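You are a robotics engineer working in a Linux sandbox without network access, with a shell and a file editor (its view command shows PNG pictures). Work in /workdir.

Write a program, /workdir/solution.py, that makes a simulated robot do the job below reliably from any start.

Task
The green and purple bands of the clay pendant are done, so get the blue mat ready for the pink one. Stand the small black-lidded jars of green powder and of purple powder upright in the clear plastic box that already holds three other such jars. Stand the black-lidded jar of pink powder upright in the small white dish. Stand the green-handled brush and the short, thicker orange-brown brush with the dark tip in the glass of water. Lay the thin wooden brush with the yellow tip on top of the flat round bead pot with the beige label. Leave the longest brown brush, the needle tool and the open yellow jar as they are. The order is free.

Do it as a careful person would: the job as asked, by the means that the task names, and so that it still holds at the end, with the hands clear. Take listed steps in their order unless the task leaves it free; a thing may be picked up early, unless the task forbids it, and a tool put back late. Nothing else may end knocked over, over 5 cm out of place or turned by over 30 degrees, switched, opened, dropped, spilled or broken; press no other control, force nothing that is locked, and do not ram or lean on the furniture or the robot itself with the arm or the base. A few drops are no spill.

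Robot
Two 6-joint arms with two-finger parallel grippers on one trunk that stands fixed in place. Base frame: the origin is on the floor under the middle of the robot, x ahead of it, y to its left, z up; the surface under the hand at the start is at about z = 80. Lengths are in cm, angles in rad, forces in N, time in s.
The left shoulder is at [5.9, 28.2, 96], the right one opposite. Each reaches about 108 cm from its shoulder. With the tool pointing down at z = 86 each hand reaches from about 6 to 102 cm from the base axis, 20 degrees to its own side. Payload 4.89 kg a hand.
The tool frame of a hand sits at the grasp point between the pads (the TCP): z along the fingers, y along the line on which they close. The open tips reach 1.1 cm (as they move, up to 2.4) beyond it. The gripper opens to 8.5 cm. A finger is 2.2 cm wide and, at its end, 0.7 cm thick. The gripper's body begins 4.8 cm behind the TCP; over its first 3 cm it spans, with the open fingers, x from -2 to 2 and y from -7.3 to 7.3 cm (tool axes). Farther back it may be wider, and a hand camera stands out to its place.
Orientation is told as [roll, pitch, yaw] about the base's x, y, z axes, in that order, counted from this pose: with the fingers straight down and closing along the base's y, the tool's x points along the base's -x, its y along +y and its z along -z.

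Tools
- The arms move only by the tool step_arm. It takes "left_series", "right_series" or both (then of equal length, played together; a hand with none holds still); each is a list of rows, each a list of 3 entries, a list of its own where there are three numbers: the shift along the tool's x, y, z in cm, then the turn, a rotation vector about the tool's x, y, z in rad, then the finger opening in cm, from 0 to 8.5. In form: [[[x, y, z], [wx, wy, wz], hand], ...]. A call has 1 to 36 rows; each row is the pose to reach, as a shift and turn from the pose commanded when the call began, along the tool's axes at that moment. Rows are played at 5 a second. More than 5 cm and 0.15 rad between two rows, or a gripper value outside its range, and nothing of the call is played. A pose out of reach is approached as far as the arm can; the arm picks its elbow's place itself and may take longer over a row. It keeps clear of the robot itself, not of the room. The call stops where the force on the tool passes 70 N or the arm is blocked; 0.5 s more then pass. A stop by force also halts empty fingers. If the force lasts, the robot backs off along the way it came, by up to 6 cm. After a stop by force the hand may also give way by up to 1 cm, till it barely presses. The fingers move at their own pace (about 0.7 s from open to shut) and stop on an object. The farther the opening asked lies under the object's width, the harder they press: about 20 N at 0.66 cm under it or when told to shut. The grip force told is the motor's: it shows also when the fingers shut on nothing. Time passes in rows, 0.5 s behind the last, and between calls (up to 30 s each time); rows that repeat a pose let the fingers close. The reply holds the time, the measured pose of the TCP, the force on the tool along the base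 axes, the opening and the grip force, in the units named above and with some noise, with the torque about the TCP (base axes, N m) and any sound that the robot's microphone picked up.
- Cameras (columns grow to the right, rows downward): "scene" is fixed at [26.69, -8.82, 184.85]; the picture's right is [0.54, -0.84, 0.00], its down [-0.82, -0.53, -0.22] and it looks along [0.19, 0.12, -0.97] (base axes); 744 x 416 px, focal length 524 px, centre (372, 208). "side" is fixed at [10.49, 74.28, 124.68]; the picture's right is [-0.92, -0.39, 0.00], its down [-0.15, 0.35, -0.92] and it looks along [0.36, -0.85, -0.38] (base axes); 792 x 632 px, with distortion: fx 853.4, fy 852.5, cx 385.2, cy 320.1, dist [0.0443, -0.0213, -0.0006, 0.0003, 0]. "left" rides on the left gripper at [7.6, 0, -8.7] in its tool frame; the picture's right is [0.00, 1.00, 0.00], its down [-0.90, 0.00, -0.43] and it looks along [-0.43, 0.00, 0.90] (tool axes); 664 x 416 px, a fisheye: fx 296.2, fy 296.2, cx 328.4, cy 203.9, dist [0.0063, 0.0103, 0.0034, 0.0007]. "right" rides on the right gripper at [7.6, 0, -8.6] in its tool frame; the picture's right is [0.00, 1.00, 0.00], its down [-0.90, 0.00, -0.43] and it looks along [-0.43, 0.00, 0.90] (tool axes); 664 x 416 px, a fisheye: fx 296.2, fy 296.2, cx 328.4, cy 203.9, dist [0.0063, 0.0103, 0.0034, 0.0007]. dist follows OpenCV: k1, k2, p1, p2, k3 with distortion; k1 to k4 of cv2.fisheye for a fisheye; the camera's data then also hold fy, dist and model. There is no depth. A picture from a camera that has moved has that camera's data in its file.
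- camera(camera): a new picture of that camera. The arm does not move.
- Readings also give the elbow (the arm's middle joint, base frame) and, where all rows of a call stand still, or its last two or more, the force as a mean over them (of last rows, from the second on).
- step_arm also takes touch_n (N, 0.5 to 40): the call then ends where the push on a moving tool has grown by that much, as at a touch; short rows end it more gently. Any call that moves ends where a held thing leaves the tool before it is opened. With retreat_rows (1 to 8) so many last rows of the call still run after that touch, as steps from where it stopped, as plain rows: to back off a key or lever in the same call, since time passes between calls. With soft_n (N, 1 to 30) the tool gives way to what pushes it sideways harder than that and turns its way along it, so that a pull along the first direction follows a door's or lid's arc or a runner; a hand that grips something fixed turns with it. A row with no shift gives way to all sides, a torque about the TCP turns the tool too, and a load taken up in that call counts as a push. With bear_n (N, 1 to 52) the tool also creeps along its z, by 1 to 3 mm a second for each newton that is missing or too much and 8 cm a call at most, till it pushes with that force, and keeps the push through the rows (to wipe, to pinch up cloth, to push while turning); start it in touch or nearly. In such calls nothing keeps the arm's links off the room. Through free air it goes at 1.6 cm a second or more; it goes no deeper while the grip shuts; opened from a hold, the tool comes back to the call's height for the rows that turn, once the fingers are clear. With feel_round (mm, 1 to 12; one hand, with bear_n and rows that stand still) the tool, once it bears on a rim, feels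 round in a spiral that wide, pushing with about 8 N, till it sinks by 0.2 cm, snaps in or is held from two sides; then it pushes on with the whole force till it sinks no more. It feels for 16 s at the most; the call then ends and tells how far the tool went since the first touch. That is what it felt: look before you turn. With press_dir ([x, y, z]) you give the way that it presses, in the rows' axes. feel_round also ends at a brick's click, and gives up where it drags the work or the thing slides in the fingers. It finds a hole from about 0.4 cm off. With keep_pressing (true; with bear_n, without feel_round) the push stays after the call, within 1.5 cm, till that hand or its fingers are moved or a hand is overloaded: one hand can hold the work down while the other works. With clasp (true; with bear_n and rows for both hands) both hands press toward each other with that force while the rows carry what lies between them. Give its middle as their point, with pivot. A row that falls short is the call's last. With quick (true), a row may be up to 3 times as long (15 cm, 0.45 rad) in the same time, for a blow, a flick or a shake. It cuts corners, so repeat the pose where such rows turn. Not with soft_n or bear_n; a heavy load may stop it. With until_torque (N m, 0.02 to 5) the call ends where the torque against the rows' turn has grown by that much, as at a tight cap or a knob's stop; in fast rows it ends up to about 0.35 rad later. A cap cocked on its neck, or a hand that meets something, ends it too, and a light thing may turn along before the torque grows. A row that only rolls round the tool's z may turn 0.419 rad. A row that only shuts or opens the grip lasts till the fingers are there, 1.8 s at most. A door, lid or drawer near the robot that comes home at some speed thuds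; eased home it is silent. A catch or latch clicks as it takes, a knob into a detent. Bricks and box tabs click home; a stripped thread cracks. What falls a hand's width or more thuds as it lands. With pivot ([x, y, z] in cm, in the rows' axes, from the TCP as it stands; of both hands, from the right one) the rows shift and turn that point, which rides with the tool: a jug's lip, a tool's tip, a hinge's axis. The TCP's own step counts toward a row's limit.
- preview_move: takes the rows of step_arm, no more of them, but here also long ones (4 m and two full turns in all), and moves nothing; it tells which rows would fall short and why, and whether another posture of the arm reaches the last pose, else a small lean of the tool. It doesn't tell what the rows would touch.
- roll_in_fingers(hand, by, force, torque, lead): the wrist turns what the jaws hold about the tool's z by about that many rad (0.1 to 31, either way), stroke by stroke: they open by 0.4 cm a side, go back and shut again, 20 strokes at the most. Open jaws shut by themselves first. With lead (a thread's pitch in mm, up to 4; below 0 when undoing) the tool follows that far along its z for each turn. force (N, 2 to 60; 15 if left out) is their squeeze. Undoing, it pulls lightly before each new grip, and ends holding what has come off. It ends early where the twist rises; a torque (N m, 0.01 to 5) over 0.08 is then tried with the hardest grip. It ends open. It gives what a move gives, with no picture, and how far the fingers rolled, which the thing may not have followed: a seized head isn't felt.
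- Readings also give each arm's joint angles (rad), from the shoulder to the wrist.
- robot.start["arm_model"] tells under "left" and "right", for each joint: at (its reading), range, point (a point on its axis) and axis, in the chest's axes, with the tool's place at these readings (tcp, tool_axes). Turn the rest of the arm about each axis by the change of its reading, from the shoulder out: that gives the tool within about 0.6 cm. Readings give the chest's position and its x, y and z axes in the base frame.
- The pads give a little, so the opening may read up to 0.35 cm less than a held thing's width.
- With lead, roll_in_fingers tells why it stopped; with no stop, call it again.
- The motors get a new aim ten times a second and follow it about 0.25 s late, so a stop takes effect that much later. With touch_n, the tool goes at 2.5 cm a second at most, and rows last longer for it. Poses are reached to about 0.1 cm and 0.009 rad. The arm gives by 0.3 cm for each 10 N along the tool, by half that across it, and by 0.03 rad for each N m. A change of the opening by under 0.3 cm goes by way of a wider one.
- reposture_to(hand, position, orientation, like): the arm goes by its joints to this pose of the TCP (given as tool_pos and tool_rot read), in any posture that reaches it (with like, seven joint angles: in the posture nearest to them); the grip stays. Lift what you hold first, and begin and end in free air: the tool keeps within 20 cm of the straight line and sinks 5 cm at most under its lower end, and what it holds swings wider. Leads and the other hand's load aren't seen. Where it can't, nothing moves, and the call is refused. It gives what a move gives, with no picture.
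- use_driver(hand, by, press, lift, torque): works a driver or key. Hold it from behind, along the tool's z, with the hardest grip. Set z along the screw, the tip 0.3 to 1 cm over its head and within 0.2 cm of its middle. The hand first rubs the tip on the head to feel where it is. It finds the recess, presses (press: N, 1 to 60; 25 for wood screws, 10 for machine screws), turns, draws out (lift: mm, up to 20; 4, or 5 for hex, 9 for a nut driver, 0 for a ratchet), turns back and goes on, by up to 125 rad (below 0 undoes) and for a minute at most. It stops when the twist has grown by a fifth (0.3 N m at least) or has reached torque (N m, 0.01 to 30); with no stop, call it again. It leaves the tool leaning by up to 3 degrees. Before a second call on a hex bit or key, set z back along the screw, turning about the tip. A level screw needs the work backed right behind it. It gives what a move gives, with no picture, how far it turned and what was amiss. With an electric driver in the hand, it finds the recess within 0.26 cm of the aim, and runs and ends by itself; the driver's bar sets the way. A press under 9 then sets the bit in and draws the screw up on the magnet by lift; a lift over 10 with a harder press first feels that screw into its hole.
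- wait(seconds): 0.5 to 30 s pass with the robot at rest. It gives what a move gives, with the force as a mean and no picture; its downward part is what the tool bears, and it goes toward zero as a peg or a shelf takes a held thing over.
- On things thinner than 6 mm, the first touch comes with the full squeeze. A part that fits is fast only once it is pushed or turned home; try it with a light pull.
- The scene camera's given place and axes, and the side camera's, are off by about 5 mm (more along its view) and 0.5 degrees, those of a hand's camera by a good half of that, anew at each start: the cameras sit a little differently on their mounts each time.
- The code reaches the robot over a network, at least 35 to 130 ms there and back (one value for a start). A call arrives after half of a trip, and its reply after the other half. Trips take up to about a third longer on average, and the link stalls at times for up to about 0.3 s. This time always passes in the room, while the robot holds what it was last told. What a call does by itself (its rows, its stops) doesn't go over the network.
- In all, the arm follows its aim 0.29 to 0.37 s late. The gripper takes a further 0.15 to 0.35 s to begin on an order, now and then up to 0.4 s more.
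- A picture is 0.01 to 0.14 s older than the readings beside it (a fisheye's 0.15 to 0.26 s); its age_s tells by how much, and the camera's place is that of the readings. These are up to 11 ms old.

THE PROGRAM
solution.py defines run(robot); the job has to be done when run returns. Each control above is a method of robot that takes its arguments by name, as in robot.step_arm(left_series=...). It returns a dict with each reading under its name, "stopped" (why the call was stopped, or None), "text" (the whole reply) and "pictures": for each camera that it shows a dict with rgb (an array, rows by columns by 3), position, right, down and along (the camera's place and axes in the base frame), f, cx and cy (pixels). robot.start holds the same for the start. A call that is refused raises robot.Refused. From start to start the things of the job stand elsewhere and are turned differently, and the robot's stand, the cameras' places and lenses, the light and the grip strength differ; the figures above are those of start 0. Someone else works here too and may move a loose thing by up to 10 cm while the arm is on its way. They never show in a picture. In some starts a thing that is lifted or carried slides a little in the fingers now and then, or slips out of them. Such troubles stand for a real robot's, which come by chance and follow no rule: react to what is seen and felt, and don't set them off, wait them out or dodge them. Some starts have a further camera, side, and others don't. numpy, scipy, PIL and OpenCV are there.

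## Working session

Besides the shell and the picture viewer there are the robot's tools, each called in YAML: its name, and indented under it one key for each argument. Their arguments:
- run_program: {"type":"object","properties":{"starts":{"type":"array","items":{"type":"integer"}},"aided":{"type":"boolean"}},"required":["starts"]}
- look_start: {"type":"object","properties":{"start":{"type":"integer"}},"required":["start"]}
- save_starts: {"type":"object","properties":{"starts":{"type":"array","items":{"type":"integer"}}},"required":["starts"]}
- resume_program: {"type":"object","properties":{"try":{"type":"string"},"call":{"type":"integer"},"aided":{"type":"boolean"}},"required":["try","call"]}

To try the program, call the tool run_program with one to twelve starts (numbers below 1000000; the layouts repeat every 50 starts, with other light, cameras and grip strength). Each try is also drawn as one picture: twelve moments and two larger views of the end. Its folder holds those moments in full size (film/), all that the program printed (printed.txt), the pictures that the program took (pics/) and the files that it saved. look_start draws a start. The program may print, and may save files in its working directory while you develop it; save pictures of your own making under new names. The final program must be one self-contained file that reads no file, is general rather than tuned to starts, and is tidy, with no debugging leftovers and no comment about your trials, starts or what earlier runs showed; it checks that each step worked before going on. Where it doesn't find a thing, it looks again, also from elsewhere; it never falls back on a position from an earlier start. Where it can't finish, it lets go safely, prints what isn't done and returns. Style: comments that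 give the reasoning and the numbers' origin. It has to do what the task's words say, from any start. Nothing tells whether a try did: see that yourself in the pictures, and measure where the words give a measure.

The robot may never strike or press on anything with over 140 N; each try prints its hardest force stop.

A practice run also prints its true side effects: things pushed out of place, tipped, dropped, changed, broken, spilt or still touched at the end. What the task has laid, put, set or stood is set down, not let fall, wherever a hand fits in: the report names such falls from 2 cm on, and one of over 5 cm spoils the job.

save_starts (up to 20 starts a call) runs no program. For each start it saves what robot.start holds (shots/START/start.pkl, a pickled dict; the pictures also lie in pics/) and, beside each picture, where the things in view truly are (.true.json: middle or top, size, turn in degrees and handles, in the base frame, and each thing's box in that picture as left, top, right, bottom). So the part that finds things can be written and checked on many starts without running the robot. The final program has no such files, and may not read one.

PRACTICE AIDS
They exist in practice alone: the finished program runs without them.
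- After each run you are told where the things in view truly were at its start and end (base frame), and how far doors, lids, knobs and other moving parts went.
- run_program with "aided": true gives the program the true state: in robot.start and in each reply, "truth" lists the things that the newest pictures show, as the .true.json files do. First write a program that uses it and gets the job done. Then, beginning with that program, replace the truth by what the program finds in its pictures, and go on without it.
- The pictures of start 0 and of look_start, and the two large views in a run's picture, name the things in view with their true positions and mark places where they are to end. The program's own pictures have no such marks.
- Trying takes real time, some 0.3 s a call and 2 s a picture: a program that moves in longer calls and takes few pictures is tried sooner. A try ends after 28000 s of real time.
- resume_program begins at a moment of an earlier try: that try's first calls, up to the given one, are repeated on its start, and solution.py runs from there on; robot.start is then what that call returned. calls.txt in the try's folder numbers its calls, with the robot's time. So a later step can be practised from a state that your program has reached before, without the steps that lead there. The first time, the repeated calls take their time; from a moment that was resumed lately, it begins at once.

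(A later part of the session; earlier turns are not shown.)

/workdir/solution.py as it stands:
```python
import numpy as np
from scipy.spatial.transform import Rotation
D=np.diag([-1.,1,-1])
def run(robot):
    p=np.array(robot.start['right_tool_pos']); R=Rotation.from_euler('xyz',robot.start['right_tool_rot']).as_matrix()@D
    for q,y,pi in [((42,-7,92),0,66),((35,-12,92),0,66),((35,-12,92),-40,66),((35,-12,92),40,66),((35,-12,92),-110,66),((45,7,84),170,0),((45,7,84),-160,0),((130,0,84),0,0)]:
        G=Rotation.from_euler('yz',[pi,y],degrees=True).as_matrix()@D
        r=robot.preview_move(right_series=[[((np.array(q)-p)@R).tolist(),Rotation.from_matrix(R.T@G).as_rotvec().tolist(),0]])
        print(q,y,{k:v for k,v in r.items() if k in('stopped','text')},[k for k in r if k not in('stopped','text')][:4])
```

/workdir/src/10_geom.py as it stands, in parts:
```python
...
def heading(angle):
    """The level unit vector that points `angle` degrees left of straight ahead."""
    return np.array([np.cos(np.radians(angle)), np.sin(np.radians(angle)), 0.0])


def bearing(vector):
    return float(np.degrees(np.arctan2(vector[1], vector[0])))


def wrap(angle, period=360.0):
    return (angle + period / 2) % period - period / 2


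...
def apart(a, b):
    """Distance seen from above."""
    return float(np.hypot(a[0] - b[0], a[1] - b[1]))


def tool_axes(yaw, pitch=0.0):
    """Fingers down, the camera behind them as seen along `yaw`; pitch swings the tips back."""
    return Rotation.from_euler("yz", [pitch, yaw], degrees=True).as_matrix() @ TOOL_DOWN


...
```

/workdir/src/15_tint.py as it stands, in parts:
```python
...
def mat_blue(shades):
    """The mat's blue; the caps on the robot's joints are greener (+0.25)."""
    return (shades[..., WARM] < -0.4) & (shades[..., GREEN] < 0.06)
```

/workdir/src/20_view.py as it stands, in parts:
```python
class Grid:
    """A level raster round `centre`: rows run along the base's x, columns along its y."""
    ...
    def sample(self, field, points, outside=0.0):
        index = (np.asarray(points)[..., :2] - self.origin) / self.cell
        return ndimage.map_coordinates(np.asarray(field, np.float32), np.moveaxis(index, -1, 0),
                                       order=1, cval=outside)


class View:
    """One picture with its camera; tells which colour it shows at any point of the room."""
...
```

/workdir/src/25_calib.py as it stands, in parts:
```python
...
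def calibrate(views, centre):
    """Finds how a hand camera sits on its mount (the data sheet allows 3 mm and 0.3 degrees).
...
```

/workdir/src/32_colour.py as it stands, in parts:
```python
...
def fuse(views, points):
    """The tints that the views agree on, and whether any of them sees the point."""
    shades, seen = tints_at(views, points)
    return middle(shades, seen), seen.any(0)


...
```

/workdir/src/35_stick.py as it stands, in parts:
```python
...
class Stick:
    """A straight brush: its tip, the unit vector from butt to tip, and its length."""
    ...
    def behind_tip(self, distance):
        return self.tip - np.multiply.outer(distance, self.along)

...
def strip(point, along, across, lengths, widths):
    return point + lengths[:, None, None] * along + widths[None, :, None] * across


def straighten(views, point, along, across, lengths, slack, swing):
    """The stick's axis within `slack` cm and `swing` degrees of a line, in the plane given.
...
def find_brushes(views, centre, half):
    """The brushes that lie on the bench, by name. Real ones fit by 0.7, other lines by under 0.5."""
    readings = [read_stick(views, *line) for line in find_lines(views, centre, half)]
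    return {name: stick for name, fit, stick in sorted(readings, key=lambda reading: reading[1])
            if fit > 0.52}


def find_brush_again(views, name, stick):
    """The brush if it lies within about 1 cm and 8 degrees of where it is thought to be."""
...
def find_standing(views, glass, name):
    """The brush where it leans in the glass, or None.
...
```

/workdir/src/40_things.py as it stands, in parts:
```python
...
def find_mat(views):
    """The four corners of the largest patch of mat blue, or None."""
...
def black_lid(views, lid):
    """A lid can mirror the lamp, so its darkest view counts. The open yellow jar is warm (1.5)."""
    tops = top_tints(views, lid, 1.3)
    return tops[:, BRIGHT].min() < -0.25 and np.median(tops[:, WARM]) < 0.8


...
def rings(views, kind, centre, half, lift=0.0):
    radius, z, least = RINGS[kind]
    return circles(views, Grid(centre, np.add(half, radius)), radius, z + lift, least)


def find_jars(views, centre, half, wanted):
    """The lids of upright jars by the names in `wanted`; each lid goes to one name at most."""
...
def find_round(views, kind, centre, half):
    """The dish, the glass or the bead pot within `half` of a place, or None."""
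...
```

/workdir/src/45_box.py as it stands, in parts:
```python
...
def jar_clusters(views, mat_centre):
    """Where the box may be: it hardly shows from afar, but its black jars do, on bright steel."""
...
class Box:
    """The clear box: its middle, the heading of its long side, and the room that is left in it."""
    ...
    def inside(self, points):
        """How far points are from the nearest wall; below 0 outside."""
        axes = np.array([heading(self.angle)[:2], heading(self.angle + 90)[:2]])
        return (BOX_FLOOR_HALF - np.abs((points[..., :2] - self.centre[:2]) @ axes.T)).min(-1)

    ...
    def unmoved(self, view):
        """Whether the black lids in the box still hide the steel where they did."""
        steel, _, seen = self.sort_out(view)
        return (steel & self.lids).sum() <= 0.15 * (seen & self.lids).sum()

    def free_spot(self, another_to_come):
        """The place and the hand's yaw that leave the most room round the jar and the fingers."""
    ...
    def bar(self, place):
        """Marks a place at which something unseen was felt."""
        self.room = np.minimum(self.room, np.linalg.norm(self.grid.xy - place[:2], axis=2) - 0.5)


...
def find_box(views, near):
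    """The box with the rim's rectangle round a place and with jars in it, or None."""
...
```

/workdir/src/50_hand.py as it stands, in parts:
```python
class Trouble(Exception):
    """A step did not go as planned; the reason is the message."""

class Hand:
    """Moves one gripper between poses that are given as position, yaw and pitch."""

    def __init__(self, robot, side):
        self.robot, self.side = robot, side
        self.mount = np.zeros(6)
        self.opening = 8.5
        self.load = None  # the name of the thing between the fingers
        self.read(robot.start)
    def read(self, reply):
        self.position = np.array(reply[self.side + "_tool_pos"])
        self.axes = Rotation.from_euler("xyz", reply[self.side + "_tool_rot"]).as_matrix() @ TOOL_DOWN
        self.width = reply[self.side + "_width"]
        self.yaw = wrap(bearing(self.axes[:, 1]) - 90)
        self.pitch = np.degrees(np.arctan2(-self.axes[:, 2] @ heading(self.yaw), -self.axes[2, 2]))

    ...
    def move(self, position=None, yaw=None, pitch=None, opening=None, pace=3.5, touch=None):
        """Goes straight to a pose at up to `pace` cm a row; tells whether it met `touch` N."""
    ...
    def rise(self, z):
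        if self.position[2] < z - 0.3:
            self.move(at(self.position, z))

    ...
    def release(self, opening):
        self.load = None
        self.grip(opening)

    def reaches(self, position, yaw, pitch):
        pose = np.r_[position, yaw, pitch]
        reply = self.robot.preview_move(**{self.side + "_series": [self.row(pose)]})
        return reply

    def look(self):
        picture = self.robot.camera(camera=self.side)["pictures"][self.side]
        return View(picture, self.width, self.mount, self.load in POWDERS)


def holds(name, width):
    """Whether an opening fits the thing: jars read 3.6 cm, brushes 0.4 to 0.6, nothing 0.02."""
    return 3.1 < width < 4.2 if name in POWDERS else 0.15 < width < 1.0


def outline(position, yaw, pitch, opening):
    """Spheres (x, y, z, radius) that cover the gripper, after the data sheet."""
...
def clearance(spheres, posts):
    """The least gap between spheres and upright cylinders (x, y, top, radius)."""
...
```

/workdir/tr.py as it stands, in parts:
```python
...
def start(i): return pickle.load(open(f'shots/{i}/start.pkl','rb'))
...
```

```bash
cd /workdir && python - <<'E'
p='/workdir/src/45_box.py'; s=open(p).read()
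s=s.replace("<= 0.15 * (seen & self.lids).sum()","<= 0.06 * (seen & self.lids).sum()")
open(p,'w').write(s)
p='/workdir/src/50_hand.py'; s=open(p).read()
a=s.index('    def reaches'); b=s.index('    def look')
s=s[:a]+s[b:]
s=s.replace("self.yaw = wrap(bearing(self.axes[:, 1]) - 90)","self.yaw = wrist_yaw(bearing(self.axes[:, 1]) - 90)")
s=s.replace('''class Hand:''','''def wrist_yaw(yaw):
    """The wrist turns 175 degrees each way from the arm's own heading, about 35 over the mat."""
    return wrap(yaw - 35) + 35


class Hand:''')
open(p,'w').write(s)
E
cat > src/60_job.py <<'E'
# What goes where. The jars go first, while nothing tall stands in the glass; the brush on the
# pot goes last, because it only rests there and would lie across the other brushes.
GOALS = {"green jar": "box", "purple jar": "box", "pink jar": "dish",
         "short brush": "glass", "green brush": "glass", "yellow-tipped brush": "bead pot"}

PARKED = {"left": (45, 58, 110), "right": (45, -50, 110)}  # beside the robot, out of the pictures
CLUTTER = BENCH + 5.5  # nothing that lies about between the mat and the box is taller
TRAVEL = BENCH + 16  # an empty hand's fingertips pass well over the glass at this height
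JAR_GRIP = 0.9  # the TCP over a lid's top: the pads cover the lid and stay above the dish's rim
BRUSH_GRIP = 2.1  # the TCP over a brush's axis when the fingertips touch the mat
STEEP = 66  # a brush goes into the glass at this slope; let go, it leans at about 52 degrees


class Job:
    def __init__(self, robot):
        self.robot = robot
        self.hand, self.observer = Hand(robot, "right"), Hand(robot, "left")
        self.mat = None  # its corners
        self.box = None
        self.places = {}  # the rings of the round things
        self.lying, self.standing = {}, {}  # the brushes on the bench and in the glass
        self.put = {}  # where each jar was set down
        self.taken = None  # the pose in which the load was gripped
        self.looks = 0

    # Getting about

    def posts(self, without=None):
        """What is known to stand up from the bench, as upright cylinders (x, y, top, radius)."""
        posts = [(*place, RINGS.get(name, RINGS["jar"])[0] + 0.1)
                 for name, place in self.places.items() if name != without]
        posts += [(*point, 0.5) for brush in self.standing.values()
                  for point in brush.behind_tip(np.arange(8.0, brush.length + 1, 1.0)) + 0.5 * UP]
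        return np.array(posts).reshape(-1, 4)

    def ceiling(self, start, end, reach):
        """The top of the tallest thing within `reach` of a straight way."""
        way = np.linspace(start[:2], end[:2], 40)
        return max([CLUTTER] + [top for x, y, top, radius in self.posts()
                                if np.linalg.norm(way - (x, y), axis=1).min() < radius + reach])

    def travel(self, position, yaw, pitch=0.0, opening=None):
        """Up, across and down. A load goes only as high as it must, in case it slips."""
        hand = self.hand
        if hand.load in POWDERS:  # it hangs 4.5 cm under the TCP; the fingers are 4 cm to each side
            level = self.ceiling(hand.position, position, 5.5) + 5.5
        elif hand.load:  # a brush sweeps up to 13 cm round the TCP
            level = self.ceiling(hand.position, position, 14) + 4
        else:
            level = max(TRAVEL, self.ceiling(hand.position, position, 12) + 5)
        hand.rise(level)
        hand.move(at(position, max(level, position[2])), yaw, pitch, opening)
        if position[2] < level - 0.3:
            hand.move(position)

    def park(self, hand):
        if apart(hand.position, PARKED[hand.side]) > 2:
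            hand.rise(BENCH + 24)
            hand.move(PARKED[hand.side], 0, 0)

    # Looking

    def look_at(self, target, yaw, pitch):
        level = max(TRAVEL, self.ceiling(target, target, 25) + 6)
        lens = tool_axes(yaw, pitch) @ LENS_IN_TOOL
        # The part of the picture that the fingers leave free is centred 13 degrees ahead of
        # the fingers' direction.
        back = (level + lens[2] - BENCH) * np.tan(np.radians(13 - pitch))
        self.travel(at(target - back * heading(yaw) - lens, level), yaw, pitch,
                    None if self.hand.load else 8.5)
        return self.hand.look()

    def sides(self):
        """Three yaws to look from; they change from look to look, and glare and cover with them."""
        self.looks += 1
        yaws = np.array([-85, 0, 85]) + (0, 25, -25)[self.looks % 3]
        return yaws if self.hand.yaw < 0 else yaws[::-1]

    def look_round(self, target):
        """Three views of a place. A load stays level; an empty hand tilts to see jars' sides."""
        return [self.look_at(target, yaw, 0 if self.hand.load else -8) for yaw in self.sides()]

    def survey(self):
        """Looks at both halves of the mat from three sides, each at another tilt."""
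        self.park(self.observer)
        corners = self.mat
        length = max(corners[1] - corners[0], corners[2] - corners[1], key=np.linalg.norm)
        halves = sorted((corners.mean(0) + end * 0.22 * length for end in (-1, 1)),
                        key=lambda half: apart(half, self.hand.position))
        return [self.look_at(half, yaw, 0 if self.hand.load else pitch)
                for half, pitches in zip(halves, ((-12, 20, 2), (20, -12, 2)))
                for yaw, pitch in zip(self.sides(), pitches)]

    def recognise(self, views, names, centre=None):
        """Looks for the named things within 15 cm of `centre`, or else on and round the mat."""
        half = 15
        if centre is None:
            centre, half = self.mat.mean(0), np.ptp(self.mat[:, :2], axis=0) / 2 + 9
        found = {name: find_round(views, name, centre, half) for name in names if name in RINGS}
        if set(names) & set(POWDERS):
            found.update(find_jars(views, centre, half, names))
        found = {name: place for name, place in found.items() if place is not None}
        self.places.update(found)
        if set(names) & set(BRUSHES):
            brushes = {name: brush for name, brush in find_brushes(views, centre, half).items()
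                       if name in names}
            self.lying.update(brushes)
            found.update(brushes)
        return found

    def search(self, name, near=None):
        """Finds a thing anew: round the place given, and then twice over the whole mat."""
        self.places.pop(name, None)
        self.lying.pop(name, None)
        if near is not None and self.recognise(self.look_round(near), [name], near):
            return
        if not any(self.recognise(self.survey(), [name]) for _ in range(2)):
            raise Trouble(f"the {name} is not to be seen")

    def search_box(self, guesses):
        for guess in guesses:
            box = find_box(self.look_round(guess), guess)
            if box is not None:
                self.box = box
                return True
        return False

    def scene(self):
        return View(self.robot.camera(camera="scene")["pictures"]["scene"])

    def relocate_box(self):
        if self.box is not None and self.search_box([self.box.centre]):
            return
        views = self.survey() + [self.scene()]
        if not self.search_box(jar_clusters(views, self.mat.mean(0))):
            raise Trouble("the box is not to be seen")

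    def get_bearings(self):
        """Finds the mat, sets the hand camera right on it, and finds everything else."""
        views = [View(self.robot.start["pictures"][hand.side], hand.width)
                 for hand in (self.hand, self.observer)]
        self.park(self.observer)
        self.park(self.hand)
        scene = self.scene()
        self.mat = find_mat(views + [scene])
        if self.mat is None:
            for ahead, aside in itertools.product((45, 70), (-30, 0, 30)):
                self.hand.move((ahead, aside, BENCH + 32), 0, 0)
                views.append(self.hand.look())
            self.mat = find_mat(views)
        if self.mat is None:
            raise Trouble("the blue mat is not to be seen")
        views = self.survey()
        self.hand.mount = calibrate(views, self.mat.mean(0))
        self.recognise(views, [*GOALS, "dish", "glass", "bead pot"])
        self.search_box(jar_clusters(views + [scene], self.mat.mean(0)))

    def still_there(self, view, kind, place, within, lift=0.0):
        """The ring of a round thing if one view shows it near its known place, or None."""
        near = [ring for _, ring in rings([view], kind, place, within + 1.5, lift)
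                if apart(ring, place) < within]
        return near[0] if near else None

    # Taking

    def descend(self, position):
        """Goes down through what should be free air, feeling for anything that is not."""
        if self.hand.move(position, pace=1.0, touch=5):
            raise Trouble("something is in the way")

    def hold(self, name):
        if not holds(name, self.hand.width):
            raise Trouble("the fingers missed it")
        self.hand.load = name
        self.taken = self.hand.position, self.hand.yaw

    def take_jar(self, name):
        hand, lid = self.hand, self.places[name]
        posts = self.posts(without=name)
        yaw = max(range(-90, 91, 15), key=lambda yaw: min(
            clearance(outline(lid + JAR_GRIP * UP, yaw, 0, 5.5), posts), 2.0) - abs(yaw) / 300)
        self.travel(lid + 6.5 * UP, yaw, opening=5.5)
        lid = self.still_there(hand.look(), "jar", lid, 1.2, lid[2] - RINGS["jar"][1])
        if lid is None:
            raise Trouble("it is no longer where it was")
        hand.move(lid + 4.0 * UP)
        self.descend(lid + JAR_GRIP * UP)
        hand.grip(2.5)
        self.hold(name)
        del self.places[name]

    def grip_point(self, view, brush, wanted):
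        """How far behind the tip to grip: near `wanted`, with bare mat under both fingertips."""
        across, posts = np.cross(UP, brush.along), self.posts()
        yaw = bearing(brush.along)

        def worth(distance):
            point = brush.behind_tip(distance)
            shades, seen = fuse([view], strip(at(point, BENCH), brush.along, across, np.linspace(-1.3, 1.3, 14),
                                              np.r_[-1.9:-0.75:0.2, 0.9:2.0:0.2]))
            gap = clearance(outline(point + BRUSH_GRIP * UP, yaw, 0, 1.8), posts)
            return 5 * (mat_blue(shades) | ~seen).mean() + min(gap, 1.0) - 0.1 * abs(distance - wanted)

        return max(wanted + np.arange(-1.5, 1.6, 0.5), key=worth)

    def take_brush(self, name):
        """Grips a brush with the camera on the side of its butt."""
        hand, brush = self.hand, self.lying[name]
        # For the glass, 11.5 cm from the tip keeps the fingers over the 7 cm deep rim.
        wanted = 11.5 if GOALS[name] == "glass" else brush.length / 2
        self.travel(at(brush.behind_tip(wanted), BENCH + 10.5), wrist_yaw(bearing(brush.along)), opening=5)
        view = hand.look()
        brush = find_brush_again([view], name, brush)
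        if brush is None:
            raise Trouble("it is no longer where it was")
        self.reach = self.grip_point(view, brush, wanted)
        point = brush.behind_tip(self.reach)
        hand.move(point + 6.5 * UP, wrist_yaw(bearing(brush.along)), opening=1.8)
        self.descend(point + (BRUSH_GRIP + 0.6) * UP)
        # So thin a thing is only held well with the fingertips right down on the mat.
        hand.move(point + (BRUSH_GRIP - 0.5) * UP, pace=0.3, touch=4)
        hand.grip(0.0)
        self.hold(name)
        del self.lying[name]
        # The glass widens upward, so an end that lies close to it is first drawn away.
        if "glass" in self.places:
            for end, way in ((brush.tip, -1), (brush.behind_tip(brush.length), 1)):
                short = RINGS["glass"][0] + 1.3 - apart(end, self.places["glass"])
                if short > 0:
                    hand.move(hand.position + way * short * brush.along + 0.3 * UP, pace=1.0)

    # Setting down

    def lower_onto(self, position):
        """Lowers the load till it is borne; False if that happens over 1.3 cm too early."""
        if self.hand.move(position + 1.3 * UP, pace=1.0, touch=3):
            return False
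        self.hand.move(position - 0.8 * UP, pace=0.3, touch=2.5)
        return True

    def into_box(self, name):
        hand, checked = self.hand, False
        for _ in range(4):
            another = any(goal == "box" and other != name and other not in self.put
                          for other, goal in GOALS.items())
            spot = self.box.free_spot(another)
            if spot is None:
                raise Trouble("the box has no room for it")
            place, yaw = at(spot[0], BENCH + JAR_HEIGHT + JAR_GRIP), spot[1]
            self.travel(place + 6.5 * UP, yaw)
            if not checked and not self.box.unmoved(hand.look()):
                before = self.box.centre
                self.relocate_box()
                checked = apart(before, self.box.centre) < 0.5
            elif self.lower_onto(place):
                return self.let_jar_go(name)
            else:
                self.box.bar(place)
        raise Trouble("it does not get down into the box")

    def hover_over(self, kind, yaw, beyond):
        """Brings the load to just over the dish or the pot, and finds that once more from there."""
        for _ in range(3):
            place = self.places[kind]
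            self.travel(at(place + beyond * heading(yaw), BENCH + 11), yaw)
            view = self.hand.look()
            ring = self.still_there(view, kind, place, 1.2)
            if ring is not None:
                self.places[kind] = ring
                return view, ring
            self.search(kind, place)
        raise Trouble(f"the {kind} does not show under the hand")

    def into_dish(self, name):
        posts = self.posts(without="dish")
        over = at(self.places["dish"], DISH_FLOOR + JAR_HEIGHT + JAR_GRIP)
        yaw = max(range(-90, 91, 15), key=lambda yaw: min(
            clearance(outline(over, yaw, 0, 4.4), posts), 2.0) - abs(yaw) / 300)
        # From 3 cm beyond the dish, the jar in the hand hides little of its rim.
        _, dish = self.hover_over("dish", yaw, 3.0)
        place = at(dish, over[2])
        self.hand.move(place + 4.5 * UP)
        if not self.lower_onto(place):
            raise Trouble("it does not get down into the dish")
        self.let_jar_go(name)

    def let_jar_go(self, name):
        self.put[name] = self.hand.position - JAR_GRIP * UP
        self.hand.release(4.4)

    def onto_pot(self, name):
        hand = self.hand
        view, pot = self.hover_over("bead pot", hand.yaw, 0.0)
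        # The brush overhangs the pot by 7 cm at each end; those ends go over bare mat.
        grid = Grid(pot, 12, 0.2)
        shades, seen = fuse(self.pot_views if apart(pot, self.pot_seen) < 1 else [view], grid.points(BENCH + 1))
        taken = seen & ~mat_blue(shades) & (np.linalg.norm(grid.xy - pot[:2], axis=2) > 4)
        room = np.minimum(ndimage.distance_transform_edt(~taken) * grid.cell, 1.5)
        ends, posts = np.r_[-10.5:-4:0.5, 4.5:11:0.5][:, None], self.posts(without="bead pot")

        def worth(yaw):
            points = pot + ends * heading(yaw) + 0.3 * UP
            gap = min(clearance(np.column_stack([points, np.full(len(points), 0.3)]), posts),
                      clearance(outline(pot + 2.4 * UP, yaw, 0, 2), posts))
            return grid.sample(room, points).mean() + min(gap, 1.0) - abs(yaw - hand.yaw) / 1000

        yaw = max(range(-85, 130, 5), key=worth)
        length = sum(part[0] for part in BRUSHES[name])
        place = pot + (length / 2 - self.reach) * heading(yaw) + (BRUSH_GRIP + 0.3) * UP
        self.travel(place + 3 * UP, yaw)
        if not self.lower_onto(place):
            raise Trouble("it does not get down onto the pot")
        self.put[name] = Stick(pot + length / 2 * heading(yaw) + 0.3 * UP, heading(yaw), length)
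        hand.release(2.0)

    def glass_pose(self, glass):
        """The yaw and the tip's place on the floor that keep brush and hand clear of the rest."""
        posts = self.posts(without="glass")
        posts = posts[posts[:, 3] > 0.5]
        others = np.array([point for brush in self.standing.values()
                           for point in brush.behind_tip(np.arange(0, brush.length, 0.3))]).reshape(-1, 3)

        def worth(pose):
            yaw, tip = pose
            upward = tool_axes(yaw, STEEP)[:, 0]
            spheres = outline(tip - tool_axes(yaw, STEEP) @ (-self.reach, 0, BRUSH_GRIP), yaw, STEEP, 2.5)
            gap = min(clearance(spheres, posts), 1.0)
            shaft = [(*(tip + length * upward), 0.35) for length in np.arange(0, 18, 0.3)]
            if len(others):
                spheres = np.vstack([spheres, shaft])
                gaps = np.linalg.norm(spheres[:, None, :3] - others, axis=2) - spheres[:, 3:] - 0.35
                gap = min(gap, gaps.min())
            # Leaning toward the robot, the handles are out of the way of the rest of the job.
            return min(gap, 0.7) - abs(yaw) / 200 - 0.1 * apart(tip, glass)

        return max(((yaw, at(glass + 1.3 * heading(yaw) + aside * heading(yaw + 90), GLASS_FLOOR + 0.2))
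                    for yaw in range(-40, 41, 10) for aside in np.arange(-1.2, 1.3, 0.3)), key=worth)

    def into_glass(self, name):
        hand = self.hand
        for _ in range(3):
            glass = self.places["glass"]
            yaw, floor = self.glass_pose(glass)
            axes = tool_axes(yaw, STEEP)
            to_tip = axes @ (-self.reach, 0, BRUSH_GRIP)
            entry = glass + (floor - glass) @ axes[:, 1] * axes[:, 1] + 2.5 * UP
            self.travel(entry - to_tip, yaw)
            hand.move(pitch=STEEP)
            # The other hand looks from the side at how the brush really sits in the fingers.
            lens = tool_axes(yaw - 90, -42) @ LENS_IN_TOOL
            self.observer.move(at(glass + 30 * heading(yaw + 90) - 3 * heading(yaw), BENCH + 33) - lens,
                               yaw - 90, -42)
            view = self.observer.look()
            if self.still_there(view, "glass", glass, 1.5) is not None:
                break
            self.park(self.observer)
            hand.move(pitch=0)
            self.search("glass", glass)
        else:
            raise Trouble("the glass does not show under the hand")
        grip = hand.position + BRUSH_GRIP * hand.axes[:, 2]
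        plain, point, along = straighten([view], grip, -hand.axes[:, 0], hand.axes[:, 2],
                                         np.r_[-5.5:-2:0.2, 2:8.5:0.2], 0.8, 30)
        if plain > 0.35:
            to_tip = point + self.reach * along - hand.position
        hand.move(entry - to_tip)
        if not hand.move(floor - to_tip + 1.2 * UP, pace=1.0, touch=2):
            hand.move(floor - to_tip - 2.0 * UP, pace=0.3, touch=2)
        if (hand.position + to_tip)[2] > GLASS_FLOOR + 3.5:
            raise Trouble("it does not get down into the glass")
        hand.release(2.5)
        hand.move(hand.position - 6 * hand.axes[:, 2])
        self.park(self.observer)
        hand.rise(BENCH + 22)
        hand.move(pitch=0)

    # Checking

    def in_place(self, name, views):
        """Whether the views show a thing where it belongs."""
        goal = GOALS[name]
        if goal == "box":
            lids = [lid for _, lid in rings(views, "jar", self.box.centre, 9)
                    if name in self.put and apart(lid, self.put[name]) < 1.8 and black_lid(views, lid)]
            return bool(lids) and self.box.inside(lids[0]) > 1.0
        if not self.recognise(views, [goal], self.places[goal]):
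            return False
        place = self.places[goal]
        if goal == "dish":
            lid = self.still_there_in(views, place)
            return lid is not None
        if goal == "glass":
            self.standing.pop(name, None)
            brush = find_standing(views, place, name)
            if brush is not None:
                self.standing[name] = brush
            return brush is not None
        brush = find_brush_again(views, name, self.put[name]) if name in self.put else None
        return brush is not None and apart(brush.centre, place) < 2.5

    def still_there_in(self, views, dish):
        lids = [lid for _, lid in rings(views, "jar", dish, 3, DISH_FLOOR - BENCH)
                if apart(lid, dish) < 1.6 and black_lid(views, lid)]
        return lids[0] if lids else None

    def inspect(self, goal):
        """Looks at a goal from three sides and tells which of its things are in place."""
        centre = self.box.centre if goal == "box" else self.places[goal]
        views = self.look_round(centre)
        if goal == "box":
            self.box = find_box(views, centre) or self.box
        if goal == "glass":
            self.pot_views, self.pot_seen = views, self.places.get("bead pot", centre)
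        return {name for name in GOALS if GOALS[name] == goal and self.in_place(name, views)}

    # The job

    def let_go(self):
        """Sets a load back down where it was taken, and brings the hand up into free air."""
        hand = self.hand
        self.park(self.observer)
        try:
            if hand.pitch > 45:
                hand.rise(BENCH + 23)
                hand.move(pitch=0)
            if hand.load:
                position, yaw = self.taken
                self.travel(position + 4 * UP, yaw)
                self.lower_onto(position)
        except Trouble as trouble:
            print(f"While letting go: {trouble}.")
        if hand.position[2] < BENCH + 7:
            hand.release(4.6 if hand.width > 1.9 else 1.8)
        hand.load = None
        hand.rise(TRAVEL)

    def carry_out(self, name):
        goal = GOALS[name]
        if goal == "box" and self.box is None:
            self.relocate_box()
        if goal != "box" and goal not in self.places:
            self.search(goal)
        (self.take_jar if name in POWDERS else self.take_brush)(name)
        {"box": self.into_box, "dish": self.into_dish, "glass": self.into_glass,
         "bead pot": self.onto_pot}[goal](name)

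    def persist(self, name):
        """Does one step until the pictures show it done; each new attempt finds the thing anew."""
        near = None
        for _ in range(6):
            try:
                if near is not None or not (name in self.places or name in self.lying):
                    self.search(name, near)
                self.carry_out(name)
                if name in self.inspect(GOALS[name]):
                    return True
                raise Trouble(f"it does not show at the {GOALS[name]}")
            except (Trouble, self.robot.Refused) as trouble:
                print(f"The {name}: {trouble}.")
                near = at(self.hand.position, BENCH)
                self.let_go()
                if not (name in self.places or name in self.lying) and "not to be seen" in str(trouble):
                    break
        return False


def run(robot):
    job = Job(robot)
    undone = list(GOALS)
    try:
        job.get_bearings()
        undone = [name for name in GOALS if not job.persist(name)]
        job.park(job.hand)
    except (Trouble, robot.Refused) as trouble:
        print(f"Stopped: {trouble}.")
    for name in undone:
        print(f"Not done: the {name} is not at the {GOALS[name]}.")
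E
cat > wrap.py <<'E'


# ---- development logging ----
import pickle as _pk, time as _tm, traceback as _tb
_LOG=[]; _T={}; _OUT=[]; _CTX=[]
def _n(*a):
    with np.printoptions(precision=2,suppress=True,linewidth=220): _OUT.append('  '*len(_CTX)+' '.join(str(x) for x in a))
def _s(x):
    with np.printoptions(precision=2,suppress=True,linewidth=220):
        if isinstance(x,Stick): return f'Stick(c={x.centre} tip={x.tip} yaw={bearing(x.along):.1f} el={np.degrees(np.arcsin(-x.along[2])):.0f} {getattr(x,"score","")})'
        if isinstance(x,Box): return f'Box({x.centre} {x.angle} score={getattr(x,"score",0):.2f} filled={x.filled:.0f})'
        if isinstance(x,View): return f'v{getattr(x,"no","")}'
        if isinstance(x,dict): return '{'+', '.join(f'{k}: {_s(v)}' for k,v in x.items())+'}'
        if isinstance(x,(list,tuple,set)): return '['+' '.join(_s(v) for v in x)+']'
        if isinstance(x,(float,np.floating)): return f'{x:.2f}'
        if isinstance(x,(Job,Hand)): return ''
        return str(x).replace('\n','')
def _trace(owner,name,quiet=False):
    f=globals()[name] if owner is None else getattr(owner,name)
    def g(*a,**k):
        if not quiet: _n('>',name,_s(a))
        _CTX.append(name); t=_tm.process_time()
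        try: r=f(*a,**k)
        except Exception as e:
            _CTX.pop(); _n('!',name,repr(e)); raise
        _CTX.pop()
        if quiet or r is not None: _n('=',name,_s(a) if quiet else '','->',_s(r),f'({_tm.process_time()-t:.1f}s)')
        return r
    if owner is None: globals()[name]=g
    else: setattr(owner,name,g)
for _k in 'persist search take_jar take_brush into_box into_dish into_glass onto_pot inspect let_go relocate_box search_box right_jar'.split():
    if hasattr(Job,_k): _trace(Job,_k)
for _k in 'still_there grip_point glass_pose in_place'.split():
    if hasattr(Job,_k): _trace(Job,_k,True)
for _k in 'unmoved free_spot'.split(): _trace(Box,_k,True)
for _k in 'find_mat calibrate jar_clusters find_box find_jars find_round find_brush_again find_standing read_stick straighten rings find_toppled'.split():
    if _k in globals(): _trace(None,_k,True)
class _Robot:
    def __init__(s,r): s.r=r; s.start=r.start; s.Refused=r.Refused; s.n=0; s.truth(r.start)
    def truth(s,r):
        for t in r.get('truth') or []:
            o=_T.get(t['name']); p=lambda t:np.array(t.get('centre',t.get('top')))
            if 'lid' not in t['name'] and o is not None and (np.linalg.norm(p(o)-p(t))>0.15 or abs((o.get('tilt') or 0)-(t.get('tilt') or 0))>2): _n('TRUTH',t['name'],p(t),'yaw',t.get('yaw'),'tilt',t.get('tilt'))
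            _T[t['name']]=t
    def step_arm(s,**k):
        r=s.r.step_arm(**k); s.n+=1; h='left' if 'left_series' in k else 'right'
        _n(f'#{s.n}',h[0],'t',r['t'],r[h+'_tool_pos'],np.round(np.degrees(r[h+'_tool_rot'][1:]),0),'w',r[h+'_width'],'F',r[h+'_force'],k.get('touch_n',''),(r['stopped'] or '')[:75],' '.join(l for l in r['text'].split('\n') if 'sound' in l or 'hear' in l))
        s.truth(r); return r
    def camera(s,camera):
        r=s.r.camera(camera=camera); s.n+=1; s.truth(r); s.pic=r['pictures'][camera]
        if camera=='scene': _LOG.append(dict(tag='scene',cam=camera,pic=s.pic,truth=dict(_T),n=s.n))
        return r
    def __getattr__(s,k):
        s.n+=1; return getattr(s.r,k)
_look=Hand.look
def _lookd(h):
    v=_look(h); v.no=len(_LOG)
    _LOG.append(dict(tag='/'.join(_CTX),cam=h.side,pic=h.robot.pic,truth=dict(_T),w=h.width,mount=h.mount,jar=h.load in POWDERS,n=h.robot.n,pos=h.position,axes=h.axes)); _n('view',v.no,h.side)
    return v
Hand.look=_lookd
_run=run
def run(robot):
    try: _run(_Robot(robot))
    except Exception: _n(_tb.format_exc()); raise
    finally:
        _pk.dump(_LOG,open('log.pkl','wb')); open('trace.txt','w').write('\n'.join(_OUT)+'\n')
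E
cat > build.sh <<'E'
#!/bin/bash
# usage: build.sh [dev]
cd /workdir
python - "$1" <<'P'
import glob,sys
s='\n\n'.join(open(f).read() for f in sorted(glob.glob('src/*.py')))
if sys.argv[1]=='dev': s+=open('wrap.py').read()
open('solution.py','w').write(s); compile(s,'solution.py','exec'); print(len(s.split('\n')),'lines')
P
E
chmod +x build.sh; ./build.sh dev; python -m pyflakes solution.py 2>&1 | head
```

```text
1345 lines
python3.13: No module named pyflakes
```

run_program:
  starts: [0]
  aided: true

```text
start 0: the program ran to its end; ended at 352 s after 162 calls; force stops 0; side effects: none; picture: runs/007_start0/film.png
truly, at the start (base frame, cm): green mica jar middle [60.0, -8.0, 81.8], turned 35.0 degrees; clear pigment box top [68.9, -25.6, 80.1], turned -116.0 degrees; purple mica jar middle [55.3, 24.9, 81.8], turned 92.0 degrees; pink mica jar middle [60.5, 18.1, 81.8], turned 28.0 degrees; mixing dish top [47.1, 25.3, 80.5], turned 11.0 degrees; thin paint brush middle [47.4, 6.7, 80.4], turned -69.0 degrees; water cup top [44.5, -6.9, 80.6], turned -90.0 degrees; round paint brush middle [41.2, 6.5, 80.4], turned 92.0 degrees; bead pot middle [57.2, 1.6, 80.7], turned 67.0 degrees; short paint brush middle [44.2, 4.5, 80.4], turned -79.0 degrees; gold mica jar lid middle [63.8, -26.5, 83.0], turned -13.0 degrees; silver mica jar lid middle [67.3, -22.1, 81.9], turned 163.0 degrees; silver mica jar middle [66.9, -23.3, 81.9], turned 163.0 degrees; purple mica jar lid middle [55.3, 24.9, 83.0], turned 92.0 degrees; copper mica jar lid middle [67.7, -26.5, 81.9], turned -155.0 degrees; gold mica jar middle [63.8, -26.5, 81.8], turned -13.0 degrees
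truly, at the end (base frame, cm): green mica jar middle [72.1, -25.9, 81.8], turned 25.0 degrees; clear pigment box top [68.9, -25.7, 80.1], turned -116.0 degrees; purple mica jar middle [71.8, -21.6, 81.8], turned 141.0 degrees; pink mica jar middle [47.2, 25.2, 82.2], turned 29.0 degrees; mixing dish top [47.1, 25.3, 80.5], turned 11.0 degrees; thin paint brush middle [41.6, -7.8, 88.0], turned 9.0 degrees; water cup top [44.5, -6.9, 80.6], turned -90.0 degrees; round paint brush middle [57.4, 1.5, 81.8], turned 95.0 degrees; bead pot middle [57.2, 1.6, 80.7], turned 67.0 degrees; short paint brush middle [41.7, -6.6, 87.8], turned 0.0 degrees; glaze pot lid middle [58.0, -45.5, 84.3], turned 166.0 degrees; paper wipe middle [46.8, -52.8, 80.6]; clay scrap middle [54.0, -34.4, 84.6], turned 168.0 degrees; glaze pot middle [58.0, -45.5, 82.3], turned 166.0 degrees; clear plastic bag middle [53.8, -34.3, 84.5]; clay scrap middle [53.8, -34.6, 83.9], turned -124.0 degrees
```

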